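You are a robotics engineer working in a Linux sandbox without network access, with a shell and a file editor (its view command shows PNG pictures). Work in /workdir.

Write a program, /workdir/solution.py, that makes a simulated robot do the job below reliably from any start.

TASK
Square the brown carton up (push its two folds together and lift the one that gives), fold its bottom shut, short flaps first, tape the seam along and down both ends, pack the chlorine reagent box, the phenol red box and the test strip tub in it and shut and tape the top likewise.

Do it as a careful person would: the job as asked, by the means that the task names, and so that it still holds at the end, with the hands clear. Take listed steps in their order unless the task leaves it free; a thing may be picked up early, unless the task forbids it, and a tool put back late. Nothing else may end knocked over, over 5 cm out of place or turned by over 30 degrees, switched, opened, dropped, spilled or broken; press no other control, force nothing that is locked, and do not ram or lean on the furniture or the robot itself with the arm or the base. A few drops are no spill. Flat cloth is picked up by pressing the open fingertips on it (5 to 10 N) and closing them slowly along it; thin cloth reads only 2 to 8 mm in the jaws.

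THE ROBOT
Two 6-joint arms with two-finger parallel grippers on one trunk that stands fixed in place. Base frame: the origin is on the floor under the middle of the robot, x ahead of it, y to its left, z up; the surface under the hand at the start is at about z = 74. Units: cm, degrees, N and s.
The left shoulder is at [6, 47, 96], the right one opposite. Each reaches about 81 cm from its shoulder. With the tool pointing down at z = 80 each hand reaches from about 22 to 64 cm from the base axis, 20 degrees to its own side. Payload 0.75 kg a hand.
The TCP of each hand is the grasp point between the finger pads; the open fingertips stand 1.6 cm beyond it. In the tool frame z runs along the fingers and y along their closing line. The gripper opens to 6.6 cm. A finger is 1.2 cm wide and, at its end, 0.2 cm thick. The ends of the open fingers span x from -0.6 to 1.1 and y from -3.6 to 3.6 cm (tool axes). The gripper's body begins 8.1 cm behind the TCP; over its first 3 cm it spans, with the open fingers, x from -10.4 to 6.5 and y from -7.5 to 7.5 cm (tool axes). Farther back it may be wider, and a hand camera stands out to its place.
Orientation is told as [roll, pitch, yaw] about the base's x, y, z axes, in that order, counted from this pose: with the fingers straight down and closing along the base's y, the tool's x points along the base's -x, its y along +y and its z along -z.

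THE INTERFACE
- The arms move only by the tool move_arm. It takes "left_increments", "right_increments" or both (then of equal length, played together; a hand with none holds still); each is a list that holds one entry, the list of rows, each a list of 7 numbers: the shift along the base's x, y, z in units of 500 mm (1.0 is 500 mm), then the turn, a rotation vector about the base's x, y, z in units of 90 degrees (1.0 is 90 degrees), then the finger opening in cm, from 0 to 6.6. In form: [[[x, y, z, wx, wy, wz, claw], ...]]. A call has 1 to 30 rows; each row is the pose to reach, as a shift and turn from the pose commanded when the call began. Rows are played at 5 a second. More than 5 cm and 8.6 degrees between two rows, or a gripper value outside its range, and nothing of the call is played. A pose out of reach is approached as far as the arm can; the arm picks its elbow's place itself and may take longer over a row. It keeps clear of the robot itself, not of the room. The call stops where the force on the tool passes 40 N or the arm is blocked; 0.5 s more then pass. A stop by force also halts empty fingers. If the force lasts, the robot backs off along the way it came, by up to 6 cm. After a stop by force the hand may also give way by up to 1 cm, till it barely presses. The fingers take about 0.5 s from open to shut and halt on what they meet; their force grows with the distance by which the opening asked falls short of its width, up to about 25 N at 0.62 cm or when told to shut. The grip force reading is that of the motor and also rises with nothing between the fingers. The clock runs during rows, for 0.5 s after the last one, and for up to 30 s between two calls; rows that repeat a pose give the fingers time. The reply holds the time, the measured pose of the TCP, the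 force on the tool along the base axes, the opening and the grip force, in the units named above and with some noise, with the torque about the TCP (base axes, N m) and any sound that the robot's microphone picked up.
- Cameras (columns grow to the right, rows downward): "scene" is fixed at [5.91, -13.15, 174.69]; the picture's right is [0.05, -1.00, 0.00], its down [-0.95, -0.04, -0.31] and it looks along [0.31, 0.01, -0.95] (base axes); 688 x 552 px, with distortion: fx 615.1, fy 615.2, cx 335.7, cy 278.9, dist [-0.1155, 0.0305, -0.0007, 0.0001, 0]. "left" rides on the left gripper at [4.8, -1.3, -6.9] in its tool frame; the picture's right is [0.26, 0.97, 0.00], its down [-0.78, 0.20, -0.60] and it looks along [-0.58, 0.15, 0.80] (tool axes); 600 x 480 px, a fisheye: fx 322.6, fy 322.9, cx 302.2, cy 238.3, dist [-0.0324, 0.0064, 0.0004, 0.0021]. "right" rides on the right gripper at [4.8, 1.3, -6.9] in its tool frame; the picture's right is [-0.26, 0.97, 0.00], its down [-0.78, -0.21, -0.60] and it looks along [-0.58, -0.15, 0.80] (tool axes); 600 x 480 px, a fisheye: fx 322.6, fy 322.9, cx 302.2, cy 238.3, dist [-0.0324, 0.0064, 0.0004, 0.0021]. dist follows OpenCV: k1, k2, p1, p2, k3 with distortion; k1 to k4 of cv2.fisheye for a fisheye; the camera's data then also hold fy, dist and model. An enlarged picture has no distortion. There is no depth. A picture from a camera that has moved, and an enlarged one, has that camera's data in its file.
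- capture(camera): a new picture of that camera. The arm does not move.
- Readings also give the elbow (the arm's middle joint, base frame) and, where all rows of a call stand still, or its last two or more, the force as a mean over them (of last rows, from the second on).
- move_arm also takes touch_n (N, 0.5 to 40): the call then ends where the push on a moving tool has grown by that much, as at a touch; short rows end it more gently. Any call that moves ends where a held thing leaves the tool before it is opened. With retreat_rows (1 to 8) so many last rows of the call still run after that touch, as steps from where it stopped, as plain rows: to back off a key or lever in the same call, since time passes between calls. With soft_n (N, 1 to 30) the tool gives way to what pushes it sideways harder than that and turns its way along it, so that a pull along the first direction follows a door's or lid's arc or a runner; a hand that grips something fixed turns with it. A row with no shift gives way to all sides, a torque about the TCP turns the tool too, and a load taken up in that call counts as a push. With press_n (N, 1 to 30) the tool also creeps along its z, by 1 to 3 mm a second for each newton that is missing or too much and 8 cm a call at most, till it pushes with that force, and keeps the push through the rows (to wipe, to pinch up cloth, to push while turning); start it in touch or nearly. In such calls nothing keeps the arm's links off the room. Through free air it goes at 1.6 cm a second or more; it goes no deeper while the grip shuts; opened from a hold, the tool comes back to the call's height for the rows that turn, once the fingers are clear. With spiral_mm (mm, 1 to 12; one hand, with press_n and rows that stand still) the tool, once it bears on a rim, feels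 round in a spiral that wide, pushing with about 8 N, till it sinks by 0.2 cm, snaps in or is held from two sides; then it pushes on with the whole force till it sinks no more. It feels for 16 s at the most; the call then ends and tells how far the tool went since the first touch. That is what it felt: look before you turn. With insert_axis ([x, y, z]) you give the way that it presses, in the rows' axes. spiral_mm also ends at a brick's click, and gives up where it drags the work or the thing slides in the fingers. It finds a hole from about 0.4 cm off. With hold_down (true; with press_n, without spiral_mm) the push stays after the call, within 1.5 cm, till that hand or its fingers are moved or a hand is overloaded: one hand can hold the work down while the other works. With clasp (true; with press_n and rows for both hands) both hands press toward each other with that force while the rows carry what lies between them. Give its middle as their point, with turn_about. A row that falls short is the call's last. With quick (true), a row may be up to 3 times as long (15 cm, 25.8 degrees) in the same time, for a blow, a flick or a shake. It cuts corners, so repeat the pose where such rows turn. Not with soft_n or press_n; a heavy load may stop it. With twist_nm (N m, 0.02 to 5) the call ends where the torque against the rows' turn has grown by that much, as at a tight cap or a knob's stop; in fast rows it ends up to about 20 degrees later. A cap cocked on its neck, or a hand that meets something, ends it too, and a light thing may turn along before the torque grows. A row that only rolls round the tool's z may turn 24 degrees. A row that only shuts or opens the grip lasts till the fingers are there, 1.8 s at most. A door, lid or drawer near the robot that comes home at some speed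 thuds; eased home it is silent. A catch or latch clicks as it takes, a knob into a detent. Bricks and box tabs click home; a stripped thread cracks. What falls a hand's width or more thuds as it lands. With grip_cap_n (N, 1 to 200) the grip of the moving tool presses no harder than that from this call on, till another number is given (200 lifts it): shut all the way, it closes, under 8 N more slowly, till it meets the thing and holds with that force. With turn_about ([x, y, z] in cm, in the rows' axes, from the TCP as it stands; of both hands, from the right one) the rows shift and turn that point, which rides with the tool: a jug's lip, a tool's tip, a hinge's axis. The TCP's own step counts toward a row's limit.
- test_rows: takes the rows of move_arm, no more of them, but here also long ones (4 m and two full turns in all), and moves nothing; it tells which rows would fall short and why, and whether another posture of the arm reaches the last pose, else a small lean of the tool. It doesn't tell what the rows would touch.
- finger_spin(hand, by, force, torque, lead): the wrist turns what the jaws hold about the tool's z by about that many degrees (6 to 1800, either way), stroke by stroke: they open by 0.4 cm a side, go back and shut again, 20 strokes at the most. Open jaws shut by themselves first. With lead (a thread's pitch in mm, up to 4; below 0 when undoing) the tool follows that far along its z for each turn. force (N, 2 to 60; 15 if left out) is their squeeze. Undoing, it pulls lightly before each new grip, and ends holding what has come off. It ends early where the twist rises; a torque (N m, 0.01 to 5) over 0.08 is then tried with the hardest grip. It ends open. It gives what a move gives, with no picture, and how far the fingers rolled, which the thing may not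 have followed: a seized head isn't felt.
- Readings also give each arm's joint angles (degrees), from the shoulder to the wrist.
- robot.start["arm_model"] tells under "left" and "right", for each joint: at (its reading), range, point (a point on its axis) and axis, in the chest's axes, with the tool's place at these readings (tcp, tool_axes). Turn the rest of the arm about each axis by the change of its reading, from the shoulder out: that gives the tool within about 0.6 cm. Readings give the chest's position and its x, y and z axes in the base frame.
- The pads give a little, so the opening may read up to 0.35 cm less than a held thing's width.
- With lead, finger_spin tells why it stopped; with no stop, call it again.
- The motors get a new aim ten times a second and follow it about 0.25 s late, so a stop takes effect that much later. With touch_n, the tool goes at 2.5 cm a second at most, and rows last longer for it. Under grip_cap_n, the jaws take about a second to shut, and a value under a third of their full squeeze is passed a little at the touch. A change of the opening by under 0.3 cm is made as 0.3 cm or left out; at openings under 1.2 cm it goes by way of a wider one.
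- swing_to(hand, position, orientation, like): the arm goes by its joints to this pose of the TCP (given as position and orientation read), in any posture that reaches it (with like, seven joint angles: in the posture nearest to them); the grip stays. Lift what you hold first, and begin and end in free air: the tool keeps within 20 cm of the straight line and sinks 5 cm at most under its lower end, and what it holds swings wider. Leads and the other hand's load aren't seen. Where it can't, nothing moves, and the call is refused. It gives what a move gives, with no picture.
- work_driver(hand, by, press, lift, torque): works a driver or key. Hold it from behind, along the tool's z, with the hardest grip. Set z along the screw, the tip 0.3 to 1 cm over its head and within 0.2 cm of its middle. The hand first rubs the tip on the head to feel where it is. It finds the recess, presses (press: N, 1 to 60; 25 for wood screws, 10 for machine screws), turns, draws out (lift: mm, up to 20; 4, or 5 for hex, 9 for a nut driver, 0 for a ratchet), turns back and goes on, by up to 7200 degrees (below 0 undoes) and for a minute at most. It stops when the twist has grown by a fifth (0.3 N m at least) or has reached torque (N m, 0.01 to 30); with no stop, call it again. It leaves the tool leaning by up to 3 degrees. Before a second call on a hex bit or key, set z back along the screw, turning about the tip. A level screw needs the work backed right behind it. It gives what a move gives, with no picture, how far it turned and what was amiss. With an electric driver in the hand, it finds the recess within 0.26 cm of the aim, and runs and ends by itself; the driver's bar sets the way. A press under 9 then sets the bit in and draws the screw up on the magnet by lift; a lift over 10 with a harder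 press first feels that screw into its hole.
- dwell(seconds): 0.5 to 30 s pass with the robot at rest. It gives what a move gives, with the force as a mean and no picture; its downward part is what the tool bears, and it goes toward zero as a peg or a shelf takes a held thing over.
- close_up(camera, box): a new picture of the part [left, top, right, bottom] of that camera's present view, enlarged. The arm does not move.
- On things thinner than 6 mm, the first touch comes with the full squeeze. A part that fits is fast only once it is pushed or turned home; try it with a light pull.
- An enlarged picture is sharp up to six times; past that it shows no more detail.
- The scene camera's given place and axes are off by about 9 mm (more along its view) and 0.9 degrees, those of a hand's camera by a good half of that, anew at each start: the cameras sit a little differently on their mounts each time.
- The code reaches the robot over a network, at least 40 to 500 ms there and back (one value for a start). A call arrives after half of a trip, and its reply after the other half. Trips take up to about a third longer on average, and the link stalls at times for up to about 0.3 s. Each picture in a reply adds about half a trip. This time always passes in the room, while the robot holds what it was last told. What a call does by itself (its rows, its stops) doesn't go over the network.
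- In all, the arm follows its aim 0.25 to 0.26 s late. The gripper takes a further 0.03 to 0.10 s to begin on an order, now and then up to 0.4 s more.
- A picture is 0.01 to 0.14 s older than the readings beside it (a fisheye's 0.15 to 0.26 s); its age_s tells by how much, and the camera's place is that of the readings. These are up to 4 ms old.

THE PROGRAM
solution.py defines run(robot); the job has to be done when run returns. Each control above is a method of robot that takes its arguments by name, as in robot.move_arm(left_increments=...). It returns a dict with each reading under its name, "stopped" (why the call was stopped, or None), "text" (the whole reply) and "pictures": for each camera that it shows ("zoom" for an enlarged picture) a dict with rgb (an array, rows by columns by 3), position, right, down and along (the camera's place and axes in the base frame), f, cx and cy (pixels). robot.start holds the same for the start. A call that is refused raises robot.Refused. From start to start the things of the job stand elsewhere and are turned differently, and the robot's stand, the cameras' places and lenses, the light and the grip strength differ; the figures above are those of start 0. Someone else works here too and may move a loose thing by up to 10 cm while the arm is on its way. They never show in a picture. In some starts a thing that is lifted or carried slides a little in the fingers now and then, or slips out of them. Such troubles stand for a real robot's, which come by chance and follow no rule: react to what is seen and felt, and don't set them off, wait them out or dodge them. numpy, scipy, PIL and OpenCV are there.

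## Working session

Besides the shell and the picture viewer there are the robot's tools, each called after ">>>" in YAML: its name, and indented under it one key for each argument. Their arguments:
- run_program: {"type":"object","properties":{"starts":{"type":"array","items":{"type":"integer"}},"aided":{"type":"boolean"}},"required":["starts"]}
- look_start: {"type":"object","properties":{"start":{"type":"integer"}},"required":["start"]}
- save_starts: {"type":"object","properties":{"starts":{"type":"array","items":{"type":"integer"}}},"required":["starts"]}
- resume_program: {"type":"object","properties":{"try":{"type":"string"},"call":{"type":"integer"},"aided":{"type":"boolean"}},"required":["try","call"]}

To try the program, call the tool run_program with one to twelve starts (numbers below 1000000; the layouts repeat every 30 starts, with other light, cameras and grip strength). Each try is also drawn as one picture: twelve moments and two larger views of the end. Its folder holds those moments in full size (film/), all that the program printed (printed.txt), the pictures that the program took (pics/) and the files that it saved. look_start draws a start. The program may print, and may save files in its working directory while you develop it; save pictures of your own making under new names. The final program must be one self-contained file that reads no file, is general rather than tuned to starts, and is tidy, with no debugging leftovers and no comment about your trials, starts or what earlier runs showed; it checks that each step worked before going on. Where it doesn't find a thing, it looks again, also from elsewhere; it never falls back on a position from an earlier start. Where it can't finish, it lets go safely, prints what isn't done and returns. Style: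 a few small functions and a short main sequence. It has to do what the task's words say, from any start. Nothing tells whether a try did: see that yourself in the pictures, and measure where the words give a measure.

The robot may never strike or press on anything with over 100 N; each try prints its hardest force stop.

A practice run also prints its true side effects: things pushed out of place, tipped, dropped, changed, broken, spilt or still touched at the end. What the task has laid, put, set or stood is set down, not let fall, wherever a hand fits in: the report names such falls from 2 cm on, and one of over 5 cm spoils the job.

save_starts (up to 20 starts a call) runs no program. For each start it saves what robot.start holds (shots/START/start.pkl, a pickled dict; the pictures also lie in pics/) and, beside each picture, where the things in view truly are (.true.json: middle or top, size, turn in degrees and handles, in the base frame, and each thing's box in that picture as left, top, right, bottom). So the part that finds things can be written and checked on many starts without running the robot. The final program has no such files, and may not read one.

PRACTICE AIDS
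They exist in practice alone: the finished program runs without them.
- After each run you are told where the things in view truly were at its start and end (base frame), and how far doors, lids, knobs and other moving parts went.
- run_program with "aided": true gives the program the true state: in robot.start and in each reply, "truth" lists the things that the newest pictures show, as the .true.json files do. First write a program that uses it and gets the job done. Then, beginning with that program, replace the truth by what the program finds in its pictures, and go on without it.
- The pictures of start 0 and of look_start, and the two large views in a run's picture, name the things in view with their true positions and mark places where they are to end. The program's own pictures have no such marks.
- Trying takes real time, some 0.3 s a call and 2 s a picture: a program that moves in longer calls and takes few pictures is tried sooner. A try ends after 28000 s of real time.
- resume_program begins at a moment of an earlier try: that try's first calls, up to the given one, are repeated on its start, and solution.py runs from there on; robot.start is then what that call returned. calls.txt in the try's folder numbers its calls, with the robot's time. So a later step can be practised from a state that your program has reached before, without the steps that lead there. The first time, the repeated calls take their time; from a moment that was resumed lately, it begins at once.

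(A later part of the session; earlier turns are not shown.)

>>> run_program:
  starts: [0,1,2,4,5,6,8,9,10,11,12,16]
  aided: true

```text
start 0: the program ran to its end; ended at 2343 s after 1228 calls; force stops 1, the hardest at 43 N; side effects: none; picture: runs/127_start0/film.png
truly, at the start (base frame, cm): brown carton middle [34.8, -12.7, 74.2], turned -107.0 degrees; chlorine reagent box middle [32.3, 13.2, 75.7], turned -15.0 degrees; brown carton inside top [30.6, -11.4, 81.8], turned -107.0 degrees; phenol red box middle [40.5, 22.4, 75.5], turned 71.0 degrees; test strip tub middle [41.3, 7.6, 76.2], turned -40.0 degrees; brown carton back wall middle [30.5, -27.0, 75.1], turned to 178.0 degrees (shut 90.0, open 0.0); brown carton back top flap middle [38.9, -29.6, 75.1], turned to 0.0 degrees (shut 90.0, open 0.0); brown carton front top flap middle [43.3, -15.3, 74.2], turned to 0.0 degrees (shut 90.0, open 0.0); brown carton left wall middle [35.9, -9.3, 74.8], turned to 2.0 degrees (shut 90.0, open 0.0); brown carton left top flap middle [44.0, -11.8, 74.8], turned to 0.0 degrees (shut 90.0, open 0.0); brown carton back bottom flap middle [22.0, -24.4, 75.1], turned to 0.0 degrees (shut 90.0, open 0.0); brown carton front bottom flap middle [26.3, -10.1, 74.2], turned to 0.0 degrees (shut 90.0, open 0.0); brown carton left bottom flap middle [27.7, -6.8, 74.8], turned to 0.0 degrees (shut 90.0, open 0.0); leaflet middle [71.8, -23.0, 87.3], turned -91.0 degrees
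truly, at the end (base frame, cm): brown carton middle [37.7, 2.0, 79.2], turned -16.0 degrees; chlorine reagent box middle [43.0, -6.9, 76.4], turned -108.0 degrees; brown carton inside top [35.6, -5.4, 74.8], turned -16.0 degrees; phenol red box middle [33.1, -3.2, 76.1], turned -105.0 degrees; test strip tub middle [37.9, -4.0, 76.8], turned -126.0 degrees; brown carton back top flap middle [34.2, -9.8, 86.6], turned to 53.3 degrees (shut 90.0, open 0.0); brown carton right top flap middle [42.7, -7.3, 84.1], turned to 87.7 degrees (shut 90.0, open 0.0); brown carton back wall middle [33.4, -12.8, 79.2], turned to 89.5 degrees (shut 90.0, open 0.0); brown carton front top flap middle [36.9, -1.0, 86.6], turned to 53.2 degrees (shut 90.0, open 0.0); brown carton left top flap middle [28.5, -3.5, 84.0], turned to 88.3 degrees (shut 90.0, open 0.0); brown carton right wall middle [46.3, -8.4, 79.2], turned to 90.5 degrees (shut 90.0, open 0.0); brown carton back bottom flap middle [34.4, -9.1, 74.2], turned to 90.0 degrees (shut 90.0, open 0.0); brown carton left wall middle [24.8, -2.4, 79.2], turned to 90.5 degrees (shut 90.0, open 0.0); brown carton right bottom flap middle [42.7, -7.3, 74.5], turned to 89.7 degrees (shut 90.0, open 0.0); brown carton left bottom flap middle [28.5, -3.5, 74.5], turned to 89.7 degrees (shut 90.0, open 0.0)
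truly, parts that move: brown carton back wall turns from 90 (shut) to 0 (open) degrees: 178 at the start, 50.8 to 178 on the way, 89.5 at the end; brown carton back top flap turns from 90 (shut) to 0 (open) degrees: 0 at the start, -2.9 to 90.5 on the way, 53.3 at the end; brown carton front top flap turns from 90 (shut) to 0 (open) degrees: 0 at the start, -6.7 to 90.4 on the way, 53.2 at the end; brown carton left wall turns from 90 (shut) to 0 (open) degrees: 2 at the start, 2 to 129.2 on the way, 90.5 at the end; brown carton left top flap turns from 90 (shut) to 0 (open) degrees: 0 at the start, 0 to 145.8 on the way, 88.3 at the end; brown carton back bottom flap turns from 90 (shut) to 0 (open) degrees: 0 at the start, -1.4 to 90.3 on the way, 90 at the end; brown carton front bottom flap turns from 90 (shut) to 0 (open) degrees: 0 at the start, -1.5 to 90.3 on the way, 90 at the end; brown carton left bottom flap turns from 90 (shut) to 0 (open) degrees: 0 at the start, 0 to 145.1 on the way, 89.7 at the end

start 1: the program ran to its end; ended at 1180 s after 613 calls; force stops 0; side effects: none; picture: runs/127_start1/film.png
truly, at the start (base frame, cm): brown carton middle [39.1, -16.7, 74.2], turned -90.0 degrees; chlorine reagent box middle [30.0, 9.6, 75.7], turned 127.0 degrees; brown carton inside top [34.6, -16.7, 81.8], turned -90.0 degrees; phenol red box middle [43.3, 10.4, 75.5], turned -88.0 degrees; test strip tub middle [54.2, -1.8, 76.2], turned 62.0 degrees; brown carton back wall middle [39.1, -31.7, 75.1], turned to 178.0 degrees (shut 90.0, open 0.0); brown carton back top flap middle [48.0, -31.7, 75.1], turned to 0.0 degrees (shut 90.0, open 0.0); brown carton back bottom flap middle [30.2, -31.7, 75.1], turned to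 0.0 degrees (shut 90.0, open 0.0); brown carton left bottom flap middle [30.6, -13.2, 74.8], turned to 0.0 degrees (shut 90.0, open 0.0); brown carton front top flap middle [48.0, -16.7, 74.2], turned to 0.0 degrees (shut 90.0, open 0.0); brown carton left wall middle [39.1, -13.2, 74.8], turned to 2.0 degrees (shut 90.0, open 0.0); brown carton left top flap middle [47.6, -13.2, 74.8], turned to 0.0 degrees (shut 90.0, open 0.0); brown carton front bottom flap middle [30.2, -16.7, 74.2], turned to 0.0 degrees (shut 90.0, open 0.0); blue tape gun middle [40.5, -58.8, 76.9], turned 10.0 degrees; leaflet middle [76.0, -24.2, 87.3], turned -90.0 degrees
truly, at the end (base frame, cm): brown carton middle [34.4, -13.4, 86.6], turned -11.0 degrees; chlorine reagent box middle [27.2, 16.3, 75.7], turned -180.0 degrees; brown carton inside top [35.8, -5.9, 91.1], turned -11.0 degrees; phenol red box middle [27.1, 26.3, 75.5], turned 0.0 degrees; test strip tub middle [56.0, 25.9, 76.2], turned 81.0 degrees; brown carton front bottom flap middle [35.0, -10.4, 94.0], turned to 53.3 degrees (shut 90.0, open 0.0); brown carton right bottom flap middle [43.4, -7.2, 91.4], turned to 88.7 degrees (shut 90.0, open 0.0); brown carton left bottom flap middle [28.9, -4.7, 91.4], turned to 88.7 degrees (shut 90.0, open 0.0); brown carton back bottom flap middle [37.3, -1.4, 94.0], turned to 53.1 degrees (shut 90.0, open 0.0); brown carton back wall middle [37.9, 1.6, 86.6], turned to 92.3 degrees (shut 90.0, open 0.0); brown carton right wall middle [47.1, -8.0, 86.6], turned to 87.7 degrees (shut 90.0, open 0.0); brown carton left wall middle [25.1, -3.8, 86.6], turned to 87.7 degrees (shut 90.0, open 0.0); brown carton front top flap middle [34.4, -13.4, 77.8], turned to -0.2 degrees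 (shut 90.0, open 0.0); brown carton right top flap middle [47.1, -8.1, 78.2], turned to -0.0 degrees (shut 90.0, open 0.0); brown carton back top flap middle [37.8, 1.5, 77.8], turned to 1.6 degrees (shut 90.0, open 0.0); brown carton left top flap middle [25.1, -3.8, 78.2], turned to 0.0 degrees (shut 90.0, open 0.0)
truly, parts that move: brown carton back wall turns from 90 (shut) to 0 (open) degrees: 178 at the start, 51 to 178 on the way, 92.3 at the end; brown carton back top flap turns from 90 (shut) to 0 (open) degrees: 0 at the start, -2.4 to 2.7 on the way, 1.6 at the end; brown carton back bottom flap turns from 90 (shut) to 0 (open) degrees: 0 at the start, -1.4 to 90.4 on the way, 53.1 at the end; brown carton left bottom flap turns from 90 (shut) to 0 (open) degrees: 0 at the start, 0 to 145.7 on the way, 88.7 at the end; brown carton front top flap turns from 90 (shut) to 0 (open) degrees: 0 at the start, -6.1 to 4.8 on the way, -0.2 at the end; brown carton left wall turns from 90 (shut) to 0 (open) degrees: 2 at the start, 2 to 129 on the way, 87.7 at the end; brown carton left top flap turns from 90 (shut) to 0 (open) degrees: 0 at the start, 0 to 0 on the way, 0 at the end; brown carton front bottom flap turns from 90 (shut) to 0 (open) degrees: 0 at the start, -1.5 to 90.4 on the way, 53.3 at the end

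start 2: the program ran to its end; ended at 1722 s after 950 calls; force stops 0; side effects: none; picture: runs/127_start2/film.png
truly, at the start (base frame, cm): brown carton middle [35.7, -13.3, 74.2], turned -62.0 degrees; chlorine reagent box middle [28.5, 9.1, 75.7], turned 30.0 degrees; brown carton inside top [31.7, -15.5, 81.8], turned -62.0 degrees; phenol red box middle [38.0, 21.6, 75.5], turned -41.0 degrees; test strip tub middle [55.8, 21.0, 76.2], turned 122.0 degrees; brown carton left wall middle [34.0, -10.3, 74.8], turned to 2.0 degrees (shut 90.0, open 0.0); brown carton back wall middle [42.8, -26.5, 75.1], turned to 178.0 degrees (shut 90.0, open 0.0); brown carton front top flap middle [43.5, -9.1, 74.2], turned to 0.0 degrees (shut 90.0, open 0.0); brown carton left top flap middle [41.5, -6.2, 74.8], turned to 0.0 degrees (shut 90.0, open 0.0); brown carton front bottom flap middle [27.8, -17.6, 74.2], turned to 0.0 degrees (shut 90.0, open 0.0); brown carton left bottom flap middle [26.5, -14.3, 74.8], turned to 0.0 degrees (shut 90.0, open 0.0); brown carton back top flap middle [50.6, -22.3, 75.1], turned to 0.0 degrees (shut 90.0, open 0.0); brown carton back bottom flap middle [35.0, -30.8, 75.1], turned to 0.0 degrees (shut 90.0, open 0.0); leaflet middle [75.2, -13.1, 87.3], turned -90.0 degrees
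truly, at the end (base frame, cm): brown carton middle [38.5, 1.5, 79.2], turned -13.0 degrees; brown carton back top flap middle [36.1, -9.8, 84.3], turned to 90.3 degrees (shut 90.0, open 0.0); brown carton back wall middle [35.3, -13.5, 79.2], turned to 90.6 degrees (shut 90.0, open 0.0); brown carton right top flap middle [44.1, -7.7, 83.9], turned to 90.0 degrees (shut 90.0, open 0.0); brown carton left top flap middle [29.7, -4.4, 83.9], turned to 90.0 degrees (shut 90.0, open 0.0); brown carton front top flap middle [37.7, -2.2, 84.3], turned to 90.1 degrees (shut 90.0, open 0.0); brown carton right wall middle [47.8, -8.5, 79.2], turned to 89.4 degrees (shut 90.0, open 0.0); brown carton left wall middle [26.0, -3.6, 79.2], turned to 89.4 degrees (shut 90.0, open 0.0)
truly, parts that move: brown carton left wall turns from 90 (shut) to 0 (open) degrees: 2 at the start, 2 to 131.6 on the way, 89.4 at the end; brown carton back wall turns from 90 (shut) to 0 (open) degrees: 178 at the start, 48.4 to 178 on the way, 90.6 at the end; brown carton front top flap turns from 90 (shut) to 0 (open) degrees: 0 at the start, -2.5 to 90.4 on the way, 90.1 at the end; brown carton left top flap turns from 90 (shut) to 0 (open) degrees: 0 at the start, 0 to 145.6 on the way, 90 at the end; brown carton front bottom flap turns from 90 (shut) to 0 (open) degrees: 0 at the start, -1.8 to 90.3 on the way, 90 at the end; brown carton left bottom flap turns from 90 (shut) to 0 (open) degrees: 0 at the start, 0 to 145 on the way, 89.7 at the end; brown carton back top flap turns from 90 (shut) to 0 (open) degrees: 0 at the start, -2.2 to 90.4 on the way, 90.3 at the end; brown carton back bottom flap turns from 90 (shut) to 0 (open) degrees: 0 at the start, -1.5 to 90.3 on the way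, 90 at the end

start 4: the program ran to its end; ended at 1818 s after 981 calls; force stops 0; side effects: none; picture: runs/127_start4/film.png
truly, at the start (base frame, cm): brown carton middle [36.8, -16.7, 74.2], turned -108.0 degrees; chlorine reagent box middle [28.1, 8.1, 75.7], turned -2.0 degrees; brown carton inside top [32.6, -15.3, 81.8], turned -108.0 degrees; phenol red box middle [42.0, 11.2, 75.5], turned 72.0 degrees; test strip tub middle [50.2, 16.7, 76.2], turned -89.0 degrees; brown carton back wall middle [32.3, -31.0, 75.1], turned to 178.0 degrees (shut 90.0, open 0.0); brown carton left wall middle [37.9, -13.3, 74.8], turned to 2.0 degrees (shut 90.0, open 0.0); brown carton back top flap middle [40.8, -33.7, 75.1], turned to 0.0 degrees (shut 90.0, open 0.0); brown carton back bottom flap middle [23.8, -28.3, 75.1], turned to 0.0 degrees (shut 90.0, open 0.0); brown carton front top flap middle [45.3, -19.4, 74.2], turned to 0.0 degrees (shut 90.0, open 0.0); brown carton front bottom flap middle [28.4, -14.0, 74.2], turned to 0.0 degrees (shut 90.0, open 0.0); brown carton left top flap middle [46.0, -15.9, 74.8], turned to 0.0 degrees (shut 90.0, open 0.0); brown carton left bottom flap middle [29.8, -10.8, 74.8], turned to 0.0 degrees (shut 90.0, open 0.0)
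truly, at the end (base frame, cm): brown carton middle [37.2, 1.9, 79.2], turned -13.0 degrees; brown carton back top flap middle [34.5, -9.4, 84.3], turned to 90.2 degrees (shut 90.0, open 0.0); brown carton back wall middle [33.7, -13.1, 79.2], turned to 89.8 degrees (shut 90.0, open 0.0); brown carton right top flap middle [42.6, -7.2, 83.9], turned to 90.0 degrees (shut 90.0, open 0.0); brown carton left top flap middle [28.2, -4.0, 83.9], turned to 90.0 degrees (shut 90.0, open 0.0); brown carton front top flap middle [36.3, -1.9, 84.3], turned to 90.3 degrees (shut 90.0, open 0.0); brown carton right wall middle [46.3, -8.1, 79.2], turned to 90.2 degrees (shut 90.0, open 0.0); brown carton left wall middle [24.5, -3.2, 79.2], turned to 90.2 degrees (shut 90.0, open 0.0)
truly, parts that move: brown carton back wall turns from 90 (shut) to 0 (open) degrees: 178 at the start, 52.1 to 178 on the way, 89.8 at the end; brown carton left wall turns from 90 (shut) to 0 (open) degrees: 2 at the start, 2 to 127.9 on the way, 90.2 at the end; brown carton back top flap turns from 90 (shut) to 0 (open) degrees: 0 at the start, -2.1 to 90.5 on the way, 90.2 at the end; brown carton back bottom flap turns from 90 (shut) to 0 (open) degrees: 0 at the start, -1.5 to 90.3 on the way, 90 at the end; brown carton front top flap turns from 90 (shut) to 0 (open) degrees: 0 at the start, -3.4 to 90.4 on the way, 90.3 at the end; brown carton front bottom flap turns from 90 (shut) to 0 (open) degrees: 0 at the start, -1.5 to 90.3 on the way, 90 at the end; brown carton left top flap turns from 90 (shut) to 0 (open) degrees: 0 at the start, 0 to 145.5 on the way, 90 at the end; brown carton left bottom flap turns from 90 (shut) to 0 (open) degrees: 0 at the start, 0 to 145.1 on the way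, 89.7 at the end

start 5: the program ran to its end; ended at 1123 s after 665 calls; force stops 0; side effects: none; picture: runs/127_start5/film.png
truly, at the start (base frame, cm): brown carton middle [36.6, -23.1, 74.2], turned -78.0 degrees; chlorine reagent box middle [47.1, 4.1, 75.7], turned 170.0 degrees; brown carton inside top [32.2, -24.0, 81.8], turned -78.0 degrees; phenol red box middle [52.5, 18.3, 75.5], turned 120.0 degrees; test strip tub middle [30.7, 0.6, 76.2], turned -172.0 degrees; brown carton back wall middle [39.8, -37.7, 75.1], turned to 178.0 degrees (shut 90.0, open 0.0); brown carton back top flap middle [48.5, -35.8, 75.1], turned to 0.0 degrees (shut 90.0, open 0.0); brown carton back bottom flap middle [31.1, -39.6, 75.1], turned to 0.0 degrees (shut 90.0, open 0.0); blue tape gun middle [45.9, -61.9, 76.9], turned 16.0 degrees; brown carton front top flap middle [45.2, -21.1, 74.2], turned to 0.0 degrees (shut 90.0, open 0.0); brown carton left wall middle [35.8, -19.6, 74.8], turned to 2.0 degrees (shut 90.0, open 0.0); brown carton front bottom flap middle [27.9, -25.0, 74.2], turned to 0.0 degrees (shut 90.0, open 0.0); brown carton left top flap middle [44.1, -17.8, 74.8], turned to 0.0 degrees (shut 90.0, open 0.0); brown carton left bottom flap middle [27.5, -21.5, 74.8], turned to 0.0 degrees (shut 90.0, open 0.0); leaflet middle [71.5, -23.9, 87.3], turned -92.0 degrees
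truly, at the end (base frame, cm): brown carton middle [36.2, -14.6, 86.6], turned -10.0 degrees; chlorine reagent box middle [27.6, 16.5, 75.7], turned 0.0 degrees; brown carton inside top [37.5, -7.0, 91.1], turned -10.0 degrees; phenol red box middle [27.1, 26.6, 75.5], turned 0.0 degrees; test strip tub middle [56.9, 26.2, 76.2], turned -138.0 degrees; brown carton front bottom flap middle [36.2, -14.6, 95.5], turned to -0.2 degrees (shut 90.0, open 0.0); brown carton left bottom flap middle [30.5, -5.9, 91.9], turned to 81.4 degrees (shut 90.0, open 0.0); brown carton right bottom flap middle [45.1, -8.2, 91.5], turned to 87.1 degrees (shut 90.0, open 0.0); brown carton back bottom flap middle [39.5, 0.5, 95.5], turned to -1.0 degrees (shut 90.0, open 0.0); brown carton left wall middle [26.8, -5.1, 86.6], turned to 87.4 degrees (shut 90.0, open 0.0); brown carton right wall middle [48.8, -9.0, 86.6], turned to 87.4 degrees (shut 90.0, open 0.0); brown carton front top flap middle [36.2, -14.5, 77.8], turned to 0.4 degrees (shut 90.0, open 0.0); brown carton back wall middle [39.5, 0.4, 86.6], turned to 92.6 degrees (shut 90.0, open 0.0); brown carton left top flap middle [26.8, -5.1, 78.2], turned to 0.0 degrees (shut 90.0, open 0.0); brown carton back top flap middle [39.5, 0.4, 77.8], turned to 0.9 degrees (shut 90.0, open 0.0)
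truly, parts that move: brown carton back wall turns from 90 (shut) to 0 (open) degrees: 178 at the start, 50.5 to 178 on the way, 92.6 at the end; brown carton back top flap turns from 90 (shut) to 0 (open) degrees: 0 at the start, -1.1 to 1.7 on the way, 0.9 at the end; brown carton back bottom flap turns from 90 (shut) to 0 (open) degrees: 0 at the start, -1.3 to 0 on the way, -1 at the end; brown carton front top flap turns from 90 (shut) to 0 (open) degrees: 0 at the start, -0.7 to 4.9 on the way, 0.4 at the end; brown carton left wall turns from 90 (shut) to 0 (open) degrees: 2 at the start, 2 to 129.5 on the way, 87.4 at the end; brown carton front bottom flap turns from 90 (shut) to 0 (open) degrees: 0 at the start, -1 to 0.7 on the way, -0.2 at the end; brown carton left top flap turns from 90 (shut) to 0 (open) degrees: 0 at the start, 0 to 0 on the way, 0 at the end; brown carton left bottom flap turns from 90 (shut) to 0 (open) degrees: 0 at the start, 0 to 135.5 on the way, 81.4 at the end

start 6: the program ran to its end; ended at 1505 s after 810 calls; force stops 0; side effects: none; picture: runs/127_start6/film.png
truly, at the start (base frame, cm): brown carton middle [41.5, -17.2, 74.2], turned -104.0 degrees; chlorine reagent box middle [32.1, 11.0, 75.7], turned 66.0 degrees; brown carton inside top [37.1, -16.1, 81.8], turned -104.0 degrees; phenol red box middle [26.1, -0.4, 75.5], turned -24.0 degrees; test strip tub middle [59.8, 5.2, 76.2], turned -128.0 degrees; brown carton back top flap middle [46.6, -33.9, 75.1], turned to 0.0 degrees (shut 90.0, open 0.0); brown carton back wall middle [37.9, -31.8, 75.1], turned to 178.0 degrees (shut 90.0, open 0.0); brown carton back bottom flap middle [29.3, -29.7, 75.1], turned to 0.0 degrees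 (shut 90.0, open 0.0); brown carton front top flap middle [50.1, -19.3, 74.2], turned to 0.0 degrees (shut 90.0, open 0.0); brown carton left top flap middle [50.5, -15.8, 74.8], turned to 0.0 degrees (shut 90.0, open 0.0); brown carton left wall middle [42.3, -13.8, 74.8], turned to 2.0 degrees (shut 90.0, open 0.0); brown carton front bottom flap middle [32.8, -15.1, 74.2], turned to 0.0 degrees (shut 90.0, open 0.0); brown carton left bottom flap middle [34.0, -11.8, 74.8], turned to 0.0 degrees (shut 90.0, open 0.0); leaflet middle [75.5, -33.7, 87.3], turned -89.0 degrees; blue tape gun middle [49.5, -67.2, 76.9], turned 24.0 degrees
truly, at the end (base frame, cm): brown carton middle [37.7, 1.2, 79.2], turned -12.0 degrees; brown carton back top flap middle [35.1, -9.9, 84.4], turned to 90.2 degrees (shut 90.0, open 0.0); brown carton back wall middle [34.3, -13.7, 79.4], turned to 89.5 degrees (shut 90.0, open 0.0); brown carton right top flap middle [43.3, -7.7, 84.0], turned to 90.0 degrees (shut 90.0, open 0.0); brown carton left top flap middle [28.8, -4.7, 84.0], turned to 90.0 degrees (shut 90.0, open 0.0); brown carton front top flap middle [36.9, -2.4, 84.3], turned to 90.3 degrees (shut 90.0, open 0.0); brown carton right wall middle [47.0, -8.6, 79.3], turned to 90.5 degrees (shut 90.0, open 0.0); brown carton left wall middle [25.1, -3.9, 79.3], turned to 90.5 degrees (shut 90.0, open 0.0)
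truly, parts that move: brown carton back top flap turns from 90 (shut) to 0 (open) degrees: 0 at the start, -2.4 to 90.3 on the way, 90.2 at the end; brown carton back wall turns from 90 (shut) to 0 (open) degrees: 178 at the start, 45 to 178 on the way, 89.5 at the end; brown carton back bottom flap turns from 90 (shut) to 0 (open) degrees: 0 at the start, -0.6 to 89.7 on the way, 89.2 at the end; brown carton front top flap turns from 90 (shut) to 0 (open) degrees: 0 at the start, -5.1 to 90.3 on the way, 90.3 at the end; brown carton left top flap turns from 90 (shut) to 0 (open) degrees: 0 at the start, 0 to 145.6 on the way, 90 at the end; brown carton left wall turns from 90 (shut) to 0 (open) degrees: 2 at the start, 2 to 135 on the way, 90.5 at the end; brown carton front bottom flap turns from 90 (shut) to 0 (open) degrees: 0 at the start, -1.4 to 90.3 on the way, 89.2 at the end; brown carton left bottom flap turns from 90 (shut) to 0 (open) degrees: 0 at the start, 0 to 145.5 on the way, 89.6 at the end

start 8: the program ran to its end; ended at 2275 s after 1196 calls; force stops 0; side effects: none; picture: runs/127_start8/film.png
truly, at the start (base frame, cm): brown carton middle [35.0, -14.4, 74.2], turned -78.0 degrees; chlorine reagent box middle [28.0, 13.9, 75.7], turned 59.0 degrees; brown carton inside top [30.6, -15.3, 81.8], turned -78.0 degrees; phenol red box middle [38.1, 22.3, 75.5], turned 89.0 degrees; test strip tub middle [39.5, 10.7, 76.2], turned -101.0 degrees; brown carton left wall middle [34.3, -11.0, 74.8], turned to 2.0 degrees (shut 90.0, open 0.0); brown carton left bottom flap middle [25.9, -12.7, 74.8], turned to 0.0 degrees (shut 90.0, open 0.0); brown carton front bottom flap middle [26.3, -16.3, 74.2], turned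 to 0.0 degrees (shut 90.0, open 0.0); brown carton left top flap middle [42.6, -9.2, 74.8], turned to 0.0 degrees (shut 90.0, open 0.0); brown carton front top flap middle [43.7, -12.6, 74.2], turned to 0.0 degrees (shut 90.0, open 0.0); brown carton back wall middle [38.1, -29.1, 75.1], turned to 178.0 degrees (shut 90.0, open 0.0); brown carton back bottom flap middle [29.4, -30.9, 75.1], turned to 0.0 degrees (shut 90.0, open 0.0); brown carton back top flap middle [46.8, -27.3, 75.1], turned to 0.0 degrees (shut 90.0, open 0.0); leaflet middle [68.9, -17.1, 87.3], turned -90.0 degrees
truly, at the end (base frame, cm): brown carton middle [38.0, 1.6, 79.2], turned -16.0 degrees; chlorine reagent box middle [44.2, -7.1, 76.4], turned -108.0 degrees; brown carton inside top [35.8, -5.7, 74.8], turned -16.0 degrees; phenol red box middle [32.7, -2.8, 76.2], turned -105.0 degrees; test strip tub middle [38.4, -3.9, 76.8], turned -11.0 degrees; brown carton back top flap middle [34.4, -10.1, 86.6], turned to 53.3 degrees (shut 90.0, open 0.0); brown carton right top flap middle [42.8, -7.8, 84.1], turned to 87.5 degrees (shut 90.0, open 0.0); brown carton back wall middle [33.5, -13.1, 79.2], turned to 89.7 degrees (shut 90.0, open 0.0); brown carton front top flap middle [37.1, -1.3, 86.6], turned to 53.0 degrees (shut 90.0, open 0.0); brown carton left top flap middle [28.7, -3.7, 84.0], turned to 88.7 degrees (shut 90.0, open 0.0); brown carton right wall middle [46.5, -8.9, 79.2], turned to 90.4 degrees (shut 90.0, open 0.0); brown carton back bottom flap middle [34.6, -9.4, 74.2], turned to 90.0 degrees (shut 90.0, open 0.0); brown carton left wall middle [25.0, -2.6, 79.2], turned to 90.3 degrees (shut 90.0, open 0.0); brown carton right bottom flap middle [42.8,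 -7.8, 74.5], turned to 89.7 degrees (shut 90.0, open 0.0); blue tape gun middle [40.4, -53.3, 76.9], turned 9.0 degrees; brown carton left bottom flap middle [28.7, -3.7, 74.5], turned to 89.7 degrees (shut 90.0, open 0.0)
truly, parts that move: brown carton left wall turns from 90 (shut) to 0 (open) degrees: 2 at the start, 2 to 128 on the way, 90.3 at the end; brown carton left bottom flap turns from 90 (shut) to 0 (open) degrees: 0 at the start, 0 to 145.4 on the way, 89.7 at the end; brown carton front bottom flap turns from 90 (shut) to 0 (open) degrees: 0 at the start, -1.5 to 90.3 on the way, 90 at the end; brown carton left top flap turns from 90 (shut) to 0 (open) degrees: 0 at the start, 0 to 146.1 on the way, 88.7 at the end; brown carton front top flap turns from 90 (shut) to 0 (open) degrees: 0 at the start, -6.5 to 90.2 on the way, 53 at the end; brown carton back wall turns from 90 (shut) to 0 (open) degrees: 178 at the start, 52 to 178 on the way, 89.7 at the end; brown carton back bottom flap turns from 90 (shut) to 0 (open) degrees: 0 at the start, -1.5 to 90.3 on the way, 90 at the end; brown carton back top flap turns from 90 (shut) to 0 (open) degrees: 0 at the start, -3.7 to 90.4 on the way, 53.3 at the end

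start 9: the program ran to its end; ended at 1500 s after 743 calls; force stops 0; side effects: none; picture: runs/127_start9/film.png
truly, at the start (base frame, cm): chlorine reagent box middle [48.4, 13.9, 75.7], turned 57.0 degrees; brown carton inside top [41.7, -9.6, 81.8], turned -90.0 degrees; phenol red box middle [47.7, 29.4, 75.5], turned 45.0 degrees; test strip tub middle [60.0, 19.9, 76.2], turned -20.0 degrees; brown carton left bottom flap middle [37.7, -6.1, 74.8], turned to 0.0 degrees (shut 90.0, open 0.0); brown carton front bottom flap middle [37.3, -9.6, 74.2], turned to 0.0 degrees (shut 90.0, open 0.0); brown carton back bottom flap middle [37.3, -24.6, 75.1], turned to 0.0 degrees (shut 90.0, open 0.0); brown carton left wall middle [46.2, -6.1, 74.8], turned to 2.0 degrees (shut 90.0, open 0.0); brown carton back wall middle [46.2, -24.6, 75.1], turned to 178.0 degrees (shut 90.0, open 0.0); brown carton left top flap middle [54.7, -6.1, 74.8], turned to 0.0 degrees (shut 90.0, open 0.0); brown carton front top flap middle [55.0, -9.6, 74.2], turned to 0.0 degrees (shut 90.0, open 0.0); brown carton back top flap middle [55.0, -24.6, 75.1], turned to 0.0 degrees (shut 90.0, open 0.0)
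truly, at the end (base frame, cm): brown carton middle [37.6, 2.2, 79.2], turned -11.0 degrees; brown carton back top flap middle [35.2, -9.2, 84.3], turned to 90.3 degrees (shut 90.0, open 0.0); brown carton back wall middle [34.5, -12.9, 79.2], turned to 89.7 degrees (shut 90.0, open 0.0); brown carton right top flap middle [43.3, -6.8, 83.9], turned to 90.0 degrees (shut 90.0, open 0.0); brown carton left top flap middle [28.8, -4.0, 83.9], turned to 90.0 degrees (shut 90.0, open 0.0); brown carton front top flap middle [36.8, -1.6, 84.3], turned to 90.2 degrees (shut 90.0, open 0.0); brown carton right wall middle [47.0, -7.6, 79.2], turned to 90.3 degrees (shut 90.0, open 0.0); brown carton left wall middle [25.1, -3.2, 79.2], turned to 90.3 degrees (shut 90.0, open 0.0); blue tape gun middle [47.2, -51.8, 76.9], turned 9.0 degrees
truly, parts that move: brown carton left bottom flap turns from 90 (shut) to 0 (open) degrees: 0 at the start, 0 to 145.2 on the way, 89.7 at the end; brown carton front bottom flap turns from 90 (shut) to 0 (open) degrees: 0 at the start, -1.5 to 90.3 on the way, 90 at the end; brown carton back bottom flap turns from 90 (shut) to 0 (open) degrees: 0 at the start, -1.3 to 90.3 on the way, 90 at the end; brown carton left wall turns from 90 (shut) to 0 (open) degrees: 2 at the start, 2 to 130.8 on the way, 90.3 at the end; brown carton back wall turns from 90 (shut) to 0 (open) degrees: 178 at the start, 49.2 to 178 on the way, 89.7 at the end; brown carton left top flap turns from 90 (shut) to 0 (open) degrees: 0 at the start, -0.4 to 145.7 on the way, 90 at the end; brown carton front top flap turns from 90 (shut) to 0 (open) degrees: 0 at the start, -2.2 to 90.2 on the way, 90.2 at the end; brown carton back top flap turns from 90 (shut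) to 0 (open) degrees: 0 at the start, -1.7 to 90.4 on the way, 90.3 at the end

start 10: the program ran to its end; ended at 1919 s after 1015 calls; force stops 0; side effects: none; picture: runs/127_start10/film.png
truly, at the start (base frame, cm): brown carton middle [37.4, -16.8, 74.2], turned -74.0 degrees; chlorine reagent box middle [41.1, 5.3, 75.7], turned -152.0 degrees; brown carton inside top [33.1, -18.0, 81.8], turned -74.0 degrees; phenol red box middle [46.9, 21.6, 75.5], turned 42.0 degrees; test strip tub middle [53.6, 12.3, 76.2], turned -175.0 degrees; brown carton left wall middle [36.4, -13.5, 74.8], turned to 2.0 degrees (shut 90.0, open 0.0); brown carton back wall middle [41.5, -31.3, 75.1], turned to 178.0 degrees (shut 90.0, open 0.0); brown carton front bottom flap middle [28.8, -19.2, 74.2], turned to 0.0 degrees (shut 90.0, open 0.0); brown carton left bottom flap middle [28.3, -15.8, 74.8], turned to 0.0 degrees (shut 90.0, open 0.0); brown carton front top flap middle [45.9, -14.4, 74.2], turned to 0.0 degrees (shut 90.0, open 0.0); brown carton left top flap middle [44.6, -11.2, 74.8], turned to 0.0 degrees (shut 90.0, open 0.0); brown carton back bottom flap middle [32.9, -33.7, 75.1], turned to 0.0 degrees (shut 90.0, open 0.0); brown carton back top flap middle [50.0, -28.9, 75.1], turned to 0.0 degrees (shut 90.0, open 0.0); leaflet middle [76.0, -24.2, 87.3], turned -90.0 degrees
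truly, at the end (base frame, cm): brown carton middle [37.1, 1.8, 79.2], turned -13.0 degrees; brown carton back top flap middle [34.7, -9.5, 84.3], turned to 90.3 degrees (shut 90.0, open 0.0); brown carton back wall middle [33.8, -13.2, 79.2], turned to 90.5 degrees (shut 90.0, open 0.0); brown carton right top flap middle [42.6, -7.3, 83.9], turned to 90.0 degrees (shut 90.0, open 0.0); brown carton left top flap middle [28.3, -4.1, 83.9], turned to 90.0 degrees (shut 90.0, open 0.0); brown carton front top flap middle [36.2, -1.9, 84.3], turned to 90.3 degrees (shut 90.0, open 0.0); brown carton right wall middle [46.4, -8.1, 79.2], turned to 89.5 degrees (shut 90.0, open 0.0); brown carton left wall middle [24.5, -3.3, 79.2], turned to 89.5 degrees (shut 90.0, open 0.0)
truly, parts that move: brown carton left wall turns from 90 (shut) to 0 (open) degrees: 2 at the start, 2 to 128.2 on the way, 89.5 at the end; brown carton back wall turns from 90 (shut) to 0 (open) degrees: 178 at the start, 51.8 to 178 on the way, 90.5 at the end; brown carton front bottom flap turns from 90 (shut) to 0 (open) degrees: 0 at the start, -1.3 to 90.3 on the way, 90 at the end; brown carton left bottom flap turns from 90 (shut) to 0 (open) degrees: 0 at the start, 0 to 144.8 on the way, 89.7 at the end; brown carton front top flap turns from 90 (shut) to 0 (open) degrees: 0 at the start, -3 to 90.4 on the way, 90.3 at the end; brown carton left top flap turns from 90 (shut) to 0 (open) degrees: 0 at the start, 0 to 145.5 on the way, 90 at the end; brown carton back bottom flap turns from 90 (shut) to 0 (open) degrees: 0 at the start, -0.7 to 90.3 on the way, 90 at the end; brown carton back top flap turns from 90 (shut) to 0 (open) degrees: 0 at the start, -0.7 to 90.4 on the way,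 90.3 at the end

start 11: the program ran to its end; ended at 1336 s after 700 calls; force stops 0; side effects: none; picture: runs/127_start11/film.png
truly, at the start (base frame, cm): chlorine reagent box middle [50.7, 29.5, 75.7], turned -168.0 degrees; brown carton inside top [42.1, -10.7, 81.8], turned -99.0 degrees; phenol red box middle [29.4, 19.3, 75.5], turned 36.0 degrees; test strip tub middle [39.5, 11.3, 76.2], turned -99.0 degrees; brown carton back bottom flap middle [35.4, -24.8, 75.1], turned to 0.0 degrees (shut 90.0, open 0.0); brown carton front bottom flap middle [37.7, -10.0, 74.2], turned to 0.0 degrees (shut 90.0, open 0.0); brown carton left bottom flap middle [38.7, -6.6, 74.8], turned to 0.0 degrees (shut 90.0, open 0.0); brown carton back wall middle [44.2, -26.2, 75.1], turned to 178.0 degrees (shut 90.0, open 0.0); brown carton left wall middle [47.0, -7.9, 74.8], turned to 2.0 degrees (shut 90.0, open 0.0); brown carton left top flap middle [55.4, -9.2, 74.8], turned to 0.0 degrees (shut 90.0, open 0.0); brown carton back top flap middle [53.0, -27.6, 75.1], turned to 0.0 degrees (shut 90.0, open 0.0); brown carton front top flap middle [55.3, -12.8, 74.2], turned to 0.0 degrees (shut 90.0, open 0.0)
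truly, at the end (base frame, cm): brown carton middle [34.3, -13.0, 86.6], turned -1.0 degrees; chlorine reagent box middle [55.0, 26.0, 75.7], turned 0.0 degrees; brown carton inside top [34.4, -5.3, 91.1], turned -1.0 degrees; phenol red box middle [26.2, 16.2, 75.5], turned 0.0 degrees; test strip tub middle [26.5, 26.0, 76.2], turned -84.0 degrees; brown carton front bottom flap middle [34.3, -9.2, 91.7], turned to 89.8 degrees (shut 90.0, open 0.0); brown carton left bottom flap middle [27.3, -5.4, 91.3], turned to 89.7 degrees (shut 90.0, open 0.0); brown carton right bottom flap middle [42.1, -5.3, 91.3], turned to 89.7 degrees (shut 90.0, open 0.0); brown carton back bottom flap middle [35.1, -1.5, 91.7], turned to 89.7 degrees (shut 90.0, open 0.0); brown carton back wall middle [35.1, 2.3, 86.6], turned to 92.5 degrees (shut 90.0, open 0.0); brown carton left wall middle [23.5, -5.2, 86.6], turned to 87.5 degrees (shut 90.0, open 0.0); brown carton right wall middle [45.9, -5.5, 86.6], turned to 87.5 degrees (shut 90.0, open 0.0); brown carton front top flap middle [34.3, -13.0, 77.8], turned to -0.0 degrees (shut 90.0, open 0.0); brown carton left top flap middle [23.5, -5.2, 78.2], turned to 0.0 degrees (shut 90.0, open 0.0)
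truly, parts that move: brown carton back bottom flap turns from 90 (shut) to 0 (open) degrees: 0 at the start, -1.5 to 90.3 on the way, 89.7 at the end; brown carton front bottom flap turns from 90 (shut) to 0 (open) degrees: 0 at the start, -2 to 90.3 on the way, 89.8 at the end; brown carton left bottom flap turns from 90 (shut) to 0 (open) degrees: 0 at the start, 0 to 144.1 on the way, 89.7 at the end; brown carton back wall turns from 90 (shut) to 0 (open) degrees: 178 at the start, 51.2 to 178 on the way, 92.5 at the end; brown carton left wall turns from 90 (shut) to 0 (open) degrees: 2 at the start, 2 to 128.8 on the way, 87.5 at the end; brown carton left top flap turns from 90 (shut) to 0 (open) degrees: 0 at the start, 0 to 0 on the way, 0 at the end; brown carton back top flap turns from 90 (shut) to 0 (open) degrees: 0 at the start, -0.8 to 3.1 on the way, 1.8 at the end; brown carton front top flap turns from 90 (shut) to 0 (open) degrees: 0 at the start, -2.8 to 4.9 on the way, -0 at the end

start 12: the program ran to its end; ended at 1179 s after 575 calls; force stops 0; side effects: none; picture: runs/127_start12/film.png
truly, at the start (base frame, cm): brown carton middle [36.0, -4.1, 74.2], turned -78.0 degrees; chlorine reagent box middle [42.6, 20.5, 75.7], turned -34.0 degrees; brown carton inside top [31.6, -5.0, 81.8], turned -78.0 degrees; phenol red box middle [31.6, 26.9, 75.5], turned 141.0 degrees; test strip tub middle [55.7, 16.3, 76.2], turned -112.0 degrees; brown carton left bottom flap middle [26.9, -2.5, 74.8], turned to 0.0 degrees (shut 90.0, open 0.0); brown carton left top flap middle [43.5, 1.1, 74.8], turned to 0.0 degrees (shut 90.0, open 0.0); brown carton front bottom flap middle [27.3, -6.0, 74.2], turned to 0.0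 degrees (shut 90.0, open 0.0); brown carton left wall middle [35.2, -0.7, 74.8], turned to 2.0 degrees (shut 90.0, open 0.0); brown carton back bottom flap middle [30.5, -20.6, 75.1], turned to 0.0 degrees (shut 90.0, open 0.0); brown carton back wall middle [39.2, -18.7, 75.1], turned to 178.0 degrees (shut 90.0, open 0.0); brown carton front top flap middle [44.7, -2.2, 74.2], turned to 0.0 degrees (shut 90.0, open 0.0); brown carton back top flap middle [47.9, -16.8, 75.1], turned to 0.0 degrees (shut 90.0, open 0.0)
truly, at the end (base frame, cm): brown carton middle [65.1, -40.6, 74.2], turned 19.0 degrees; chlorine reagent box middle [28.1, 16.1, 75.7], turned 0.0 degrees; brown carton inside top [66.6, -44.8, 81.8], turned 19.0 degrees; phenol red box middle [28.0, 26.2, 75.5], turned 180.0 degrees; test strip tub middle [57.0, 26.1, 76.2], turned -118.0 degrees; brown carton left top flap middle [52.1, -36.1, 81.9], turned to 0.0 degrees (shut 90.0, open 0.0); brown carton back top flap middle [62.8, -32.0, 89.5], turned to 0.5 degrees (shut 90.0, open 0.0); brown carton left wall middle [54.9, -44.2, 81.9], turned to 87.4 degrees (shut 90.0, open 0.0); brown carton back wall middle [65.8, -40.3, 89.5], turned to 92.6 degrees (shut 90.0, open 0.0); blue tape gun middle [37.6, -51.0, 76.9], turned 7.0 degrees; brown carton left bottom flap middle [60.1, -47.4, 81.7], turned to 88.5 degrees (shut 90.0, open 0.0)
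truly, parts that move: brown carton left bottom flap turns from 90 (shut) to 0 (open) degrees: 0 at the start, 0 to 145.5 on the way, 88.5 at the end; brown carton left top flap turns from 90 (shut) to 0 (open) degrees: 0 at the start, 0 to 0 on the way, 0 at the end; brown carton front bottom flap turns from 90 (shut) to 0 (open) degrees: 0 at the start, -1.9 to 90.3 on the way, 42 at the end; brown carton left wall turns from 90 (shut) to 0 (open) degrees: 2 at the start, 2 to 128.3 on the way, 87.4 at the end; brown carton back bottom flap turns from 90 (shut) to 0 (open) degrees: 0 at the start, -0.6 to 90.6 on the way, 52.8 at the end; brown carton back wall turns from 90 (shut) to 0 (open) degrees: 178 at the start, 51.7 to 178 on the way, 92.6 at the end; brown carton front top flap turns from 90 (shut) to 0 (open) degrees: 0 at the start, -3.9 to 4.1 on the way, 1.1 at the end; brown carton back top flap turns from 90 (shut) to 0 (open) degrees: 0 at the start, -1.7 to 3.2 on the way, 0.5 at the end

start 16: the program ran to its end; ended at 1959 s after 932 calls; force stops 0; side effects: none; picture: runs/127_start16/film.png
truly, at the start (base frame, cm): brown carton middle [37.3, -7.2, 74.2], turned -77.0 degrees; chlorine reagent box middle [32.0, 14.1, 75.7], turned -41.0 degrees; brown carton inside top [32.9, -8.2, 81.8], turned -77.0 degrees; phenol red box middle [43.4, 23.1, 75.5], turned -164.0 degrees; test strip tub middle [60.3, 2.5, 76.2], turned -67.0 degrees; brown carton back wall middle [40.6, -21.8, 75.1], turned to 178.0 degrees (shut 90.0, open 0.0); brown carton back bottom flap middle [32.0, -23.8, 75.1], turned to 0.0 degrees (shut 90.0, open 0.0); brown carton back top flap middle [49.3, -19.8, 75.1], turned to 0.0 degrees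 (shut 90.0, open 0.0); brown carton front bottom flap middle [28.6, -9.2, 74.2], turned to 0.0 degrees (shut 90.0, open 0.0); brown carton left wall middle [36.5, -3.8, 74.8], turned to 2.0 degrees (shut 90.0, open 0.0); brown carton front top flap middle [45.9, -5.2, 74.2], turned to 0.0 degrees (shut 90.0, open 0.0); brown carton left bottom flap middle [28.2, -5.7, 74.8], turned to 0.0 degrees (shut 90.0, open 0.0); brown carton left top flap middle [44.7, -1.9, 74.8], turned to 0.0 degrees (shut 90.0, open 0.0); blue tape gun middle [42.4, -51.0, 76.9], turned -4.0 degrees; leaflet middle [75.6, -20.8, 87.3], turned -91.0 degrees
truly, at the end (base frame, cm): brown carton middle [37.5, 2.0, 79.2], turned -16.0 degrees; brown carton back top flap middle [34.4, -9.1, 84.3], turned to 90.3 degrees (shut 90.0, open 0.0); brown carton back wall middle [33.3, -12.8, 79.2], turned to 90.3 degrees (shut 90.0, open 0.0); brown carton right top flap middle [42.5, -7.4, 83.9], turned to 90.0 degrees (shut 90.0, open 0.0); brown carton left top flap middle [28.3, -3.3, 83.9], turned to 90.0 degrees (shut 90.0, open 0.0); brown carton front top flap middle [36.4, -1.6, 84.3], turned to 90.2 degrees (shut 90.0, open 0.0); brown carton right wall middle [46.2, -8.4, 79.2], turned to 89.7 degrees (shut 90.0, open 0.0); blue tape gun middle [41.0, -50.1, 76.9], turned 5.0 degrees; brown carton left wall middle [24.6, -2.3, 79.2], turned to 89.7 degrees (shut 90.0, open 0.0)
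truly, parts that move: brown carton back wall turns from 90 (shut) to 0 (open) degrees: 178 at the start, 45.6 to 178 on the way, 90.3 at the end; brown carton back bottom flap turns from 90 (shut) to 0 (open) degrees: 0 at the start, -1.3 to 90.3 on the way, 90 at the end; brown carton back top flap turns from 90 (shut) to 0 (open) degrees: 0 at the start, -2.9 to 90.5 on the way, 90.3 at the end; brown carton front bottom flap turns from 90 (shut) to 0 (open) degrees: 0 at the start, -1.6 to 90.3 on the way, 90 at the end; brown carton left wall turns from 90 (shut) to 0 (open) degrees: 2 at the start, 2 to 134.4 on the way, 89.7 at the end; brown carton front top flap turns from 90 (shut) to 0 (open) degrees: 0 at the start, -4.3 to 90.5 on the way, 90.2 at the end; brown carton left bottom flap turns from 90 (shut) to 0 (open) degrees: 0 at the start, 0 to 145.4 on the way, 89.7 at the end; brown carton left top flap turns from 90 (shut) to 0 (open) degrees: 0 at the start, 0 to 145.5 on the way, 90 at the end
```

```bash
cd /workdir; for s in 0 1 2 4 5 6 8 9 10 11 12 16; do echo "## $s: $(grep -E 'TROUB|STOP|GAVE|== end|CRASH' runs/127_start$s/log.txt | sed -E "s/\['attempt', //; s/TROUBLE the //; s/, '[a-z_]*'\]//; s/'//g" | cut -c1-75 | tr '\n' ';')"; done
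```

```text
## 0: [230] STOP stopped in row 7 (right hand): the held thing left the tool; the;[400] tape gun has slipped in the hand [tape, lay_strip;[498] tape gun has slipped in the hand [tape, lay_strip;[565] tape gun has slipped in the hand [tape, lay_strip;[824] test strip tub is not in the hand [pack, __enter__;[1014] tape gun has slipped in the hand [tape, lay_strip;[1084] tape gun has slipped in the hand [tape, lay_strip;[1151] STOP stopped in row 5 (right hand): the held thing left the tool; th;[1153] STOP stopped in row 7 (right hand): the force on the tool passed its;[1153] TROUBLE stopped in row 7 (right hand): the force on the tool passed ;[1221] tape gun has slipped in the hand [tape, lay_strip;[1228] GAVE UP the tape gun has slipped in the hand;
## 1: [243] STOP stopped in row 6 (right hand): the held thing left the tool; the;[392] tape gun has slipped in the hand [tape, lay_strip;[463] tape gun has slipped in the hand [tape, lay_strip;[537] tape gun has slipped in the hand [tape, lay_strip;[606] tape gun has slipped in the hand [tape, lay_strip;[613] GAVE UP the tape gun has slipped in the hand;
## 2: [244] STOP stopped in row 12 (right hand): the held thing left the tool; th;[400] tape does not stick to the far end [tape, lay_strip;[831] tape gun has slipped in the hand [tape, lay_strip;[935] == end t=1692;
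## 4: [294] STOP stopped in row 6 (right hand): the held thing left the tool; the;[798] tape gun has slipped in the hand [tape, lay_strip;[867] tape gun has slipped in the hand [tape, lay_strip;[966] == end t=1788;
## 5: [301] STOP stopped in row 7 (right hand): the held thing left the tool; the;[431] carton does not turn into place [fold_long_flaps;[505] carton does not turn into place [fold_long_flaps;[581] carton does not turn into place [fold_long_flaps;[659] carton does not turn into place [fold_long_flaps;[665] GAVE UP the carton does not turn into place;
## 6: [234] STOP stopped in row 3 (right hand): the held thing left the tool; the;[361] STOP stopped in row 5 (right hand): the held thing left the tool; the;[363] tape gun is not in the hand [tape, __enter__;[795] == end t=1473;
## 8: [274] STOP stopped in row 8 (right hand): the held thing left the tool; the;[436] tape does not stick to the seam [tape, lay_strip;[505] tape gun has slipped in the hand [tape, lay_strip;[576] tape gun has slipped in the hand [tape, lay_strip;[978] tape gun has slipped in the hand [tape, lay_strip;[1049] tape gun has slipped in the hand [tape, lay_strip;[1117] tape gun has slipped in the hand [tape, lay_strip;[1189] tape gun has slipped in the hand [tape, lay_strip;[1196] GAVE UP the tape gun has slipped in the hand;
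## 9: [237] STOP stopped in row 8 (right hand): the held thing left the tool; the;[728] == end t=1465;
## 10: [246] STOP stopped in row 8 (right hand): the held thing left the tool; the;[405] tape does not stick to the seam [tape, lay_strip;[810] tape gun has slipped in the hand [tape, lay_strip;[901] tape does not stick to the seam [tape, lay_strip;[1000] == end t=1889;
## 11: [100] phenol red box is not in the hand [clear_table, __enter__;[355] STOP stopped in row 7 (right hand): the held thing left the tool; the;[513] tape gun has slipped in the hand [tape, lay_strip;[534] tape gun is not to be seen [tape, __enter__;[625] tape gun has slipped in the hand [tape, lay_strip;[693] tape gun has slipped in the hand [tape, lay_strip;[700] GAVE UP the tape gun has slipped in the hand;
## 12: [116] test strip tub is not in the hand [clear_table, __enter__;[260] STOP stopped in row 5 (right hand): the held thing left the tool; the;[438] tape does not stick to the seam [tape, lay_strip;[481] TROUBLE a pose is out of reach [tape, lay_strip;[525] TROUBLE a pose is out of reach [tape, lay_strip;[569] TROUBLE a pose is out of reach [tape, lay_strip;[575] GAVE UP a pose is out of reach;
## 16: [711] tape gun has slipped in the hand [tape, lay_strip;[743] STOP stopped in row 6 (right hand): the held thing left the tool; the;[745] tape gun is not in the hand [tape, __enter__;[816] tape gun has slipped in the hand [tape, lay_strip;[917] == end t=1924;
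```

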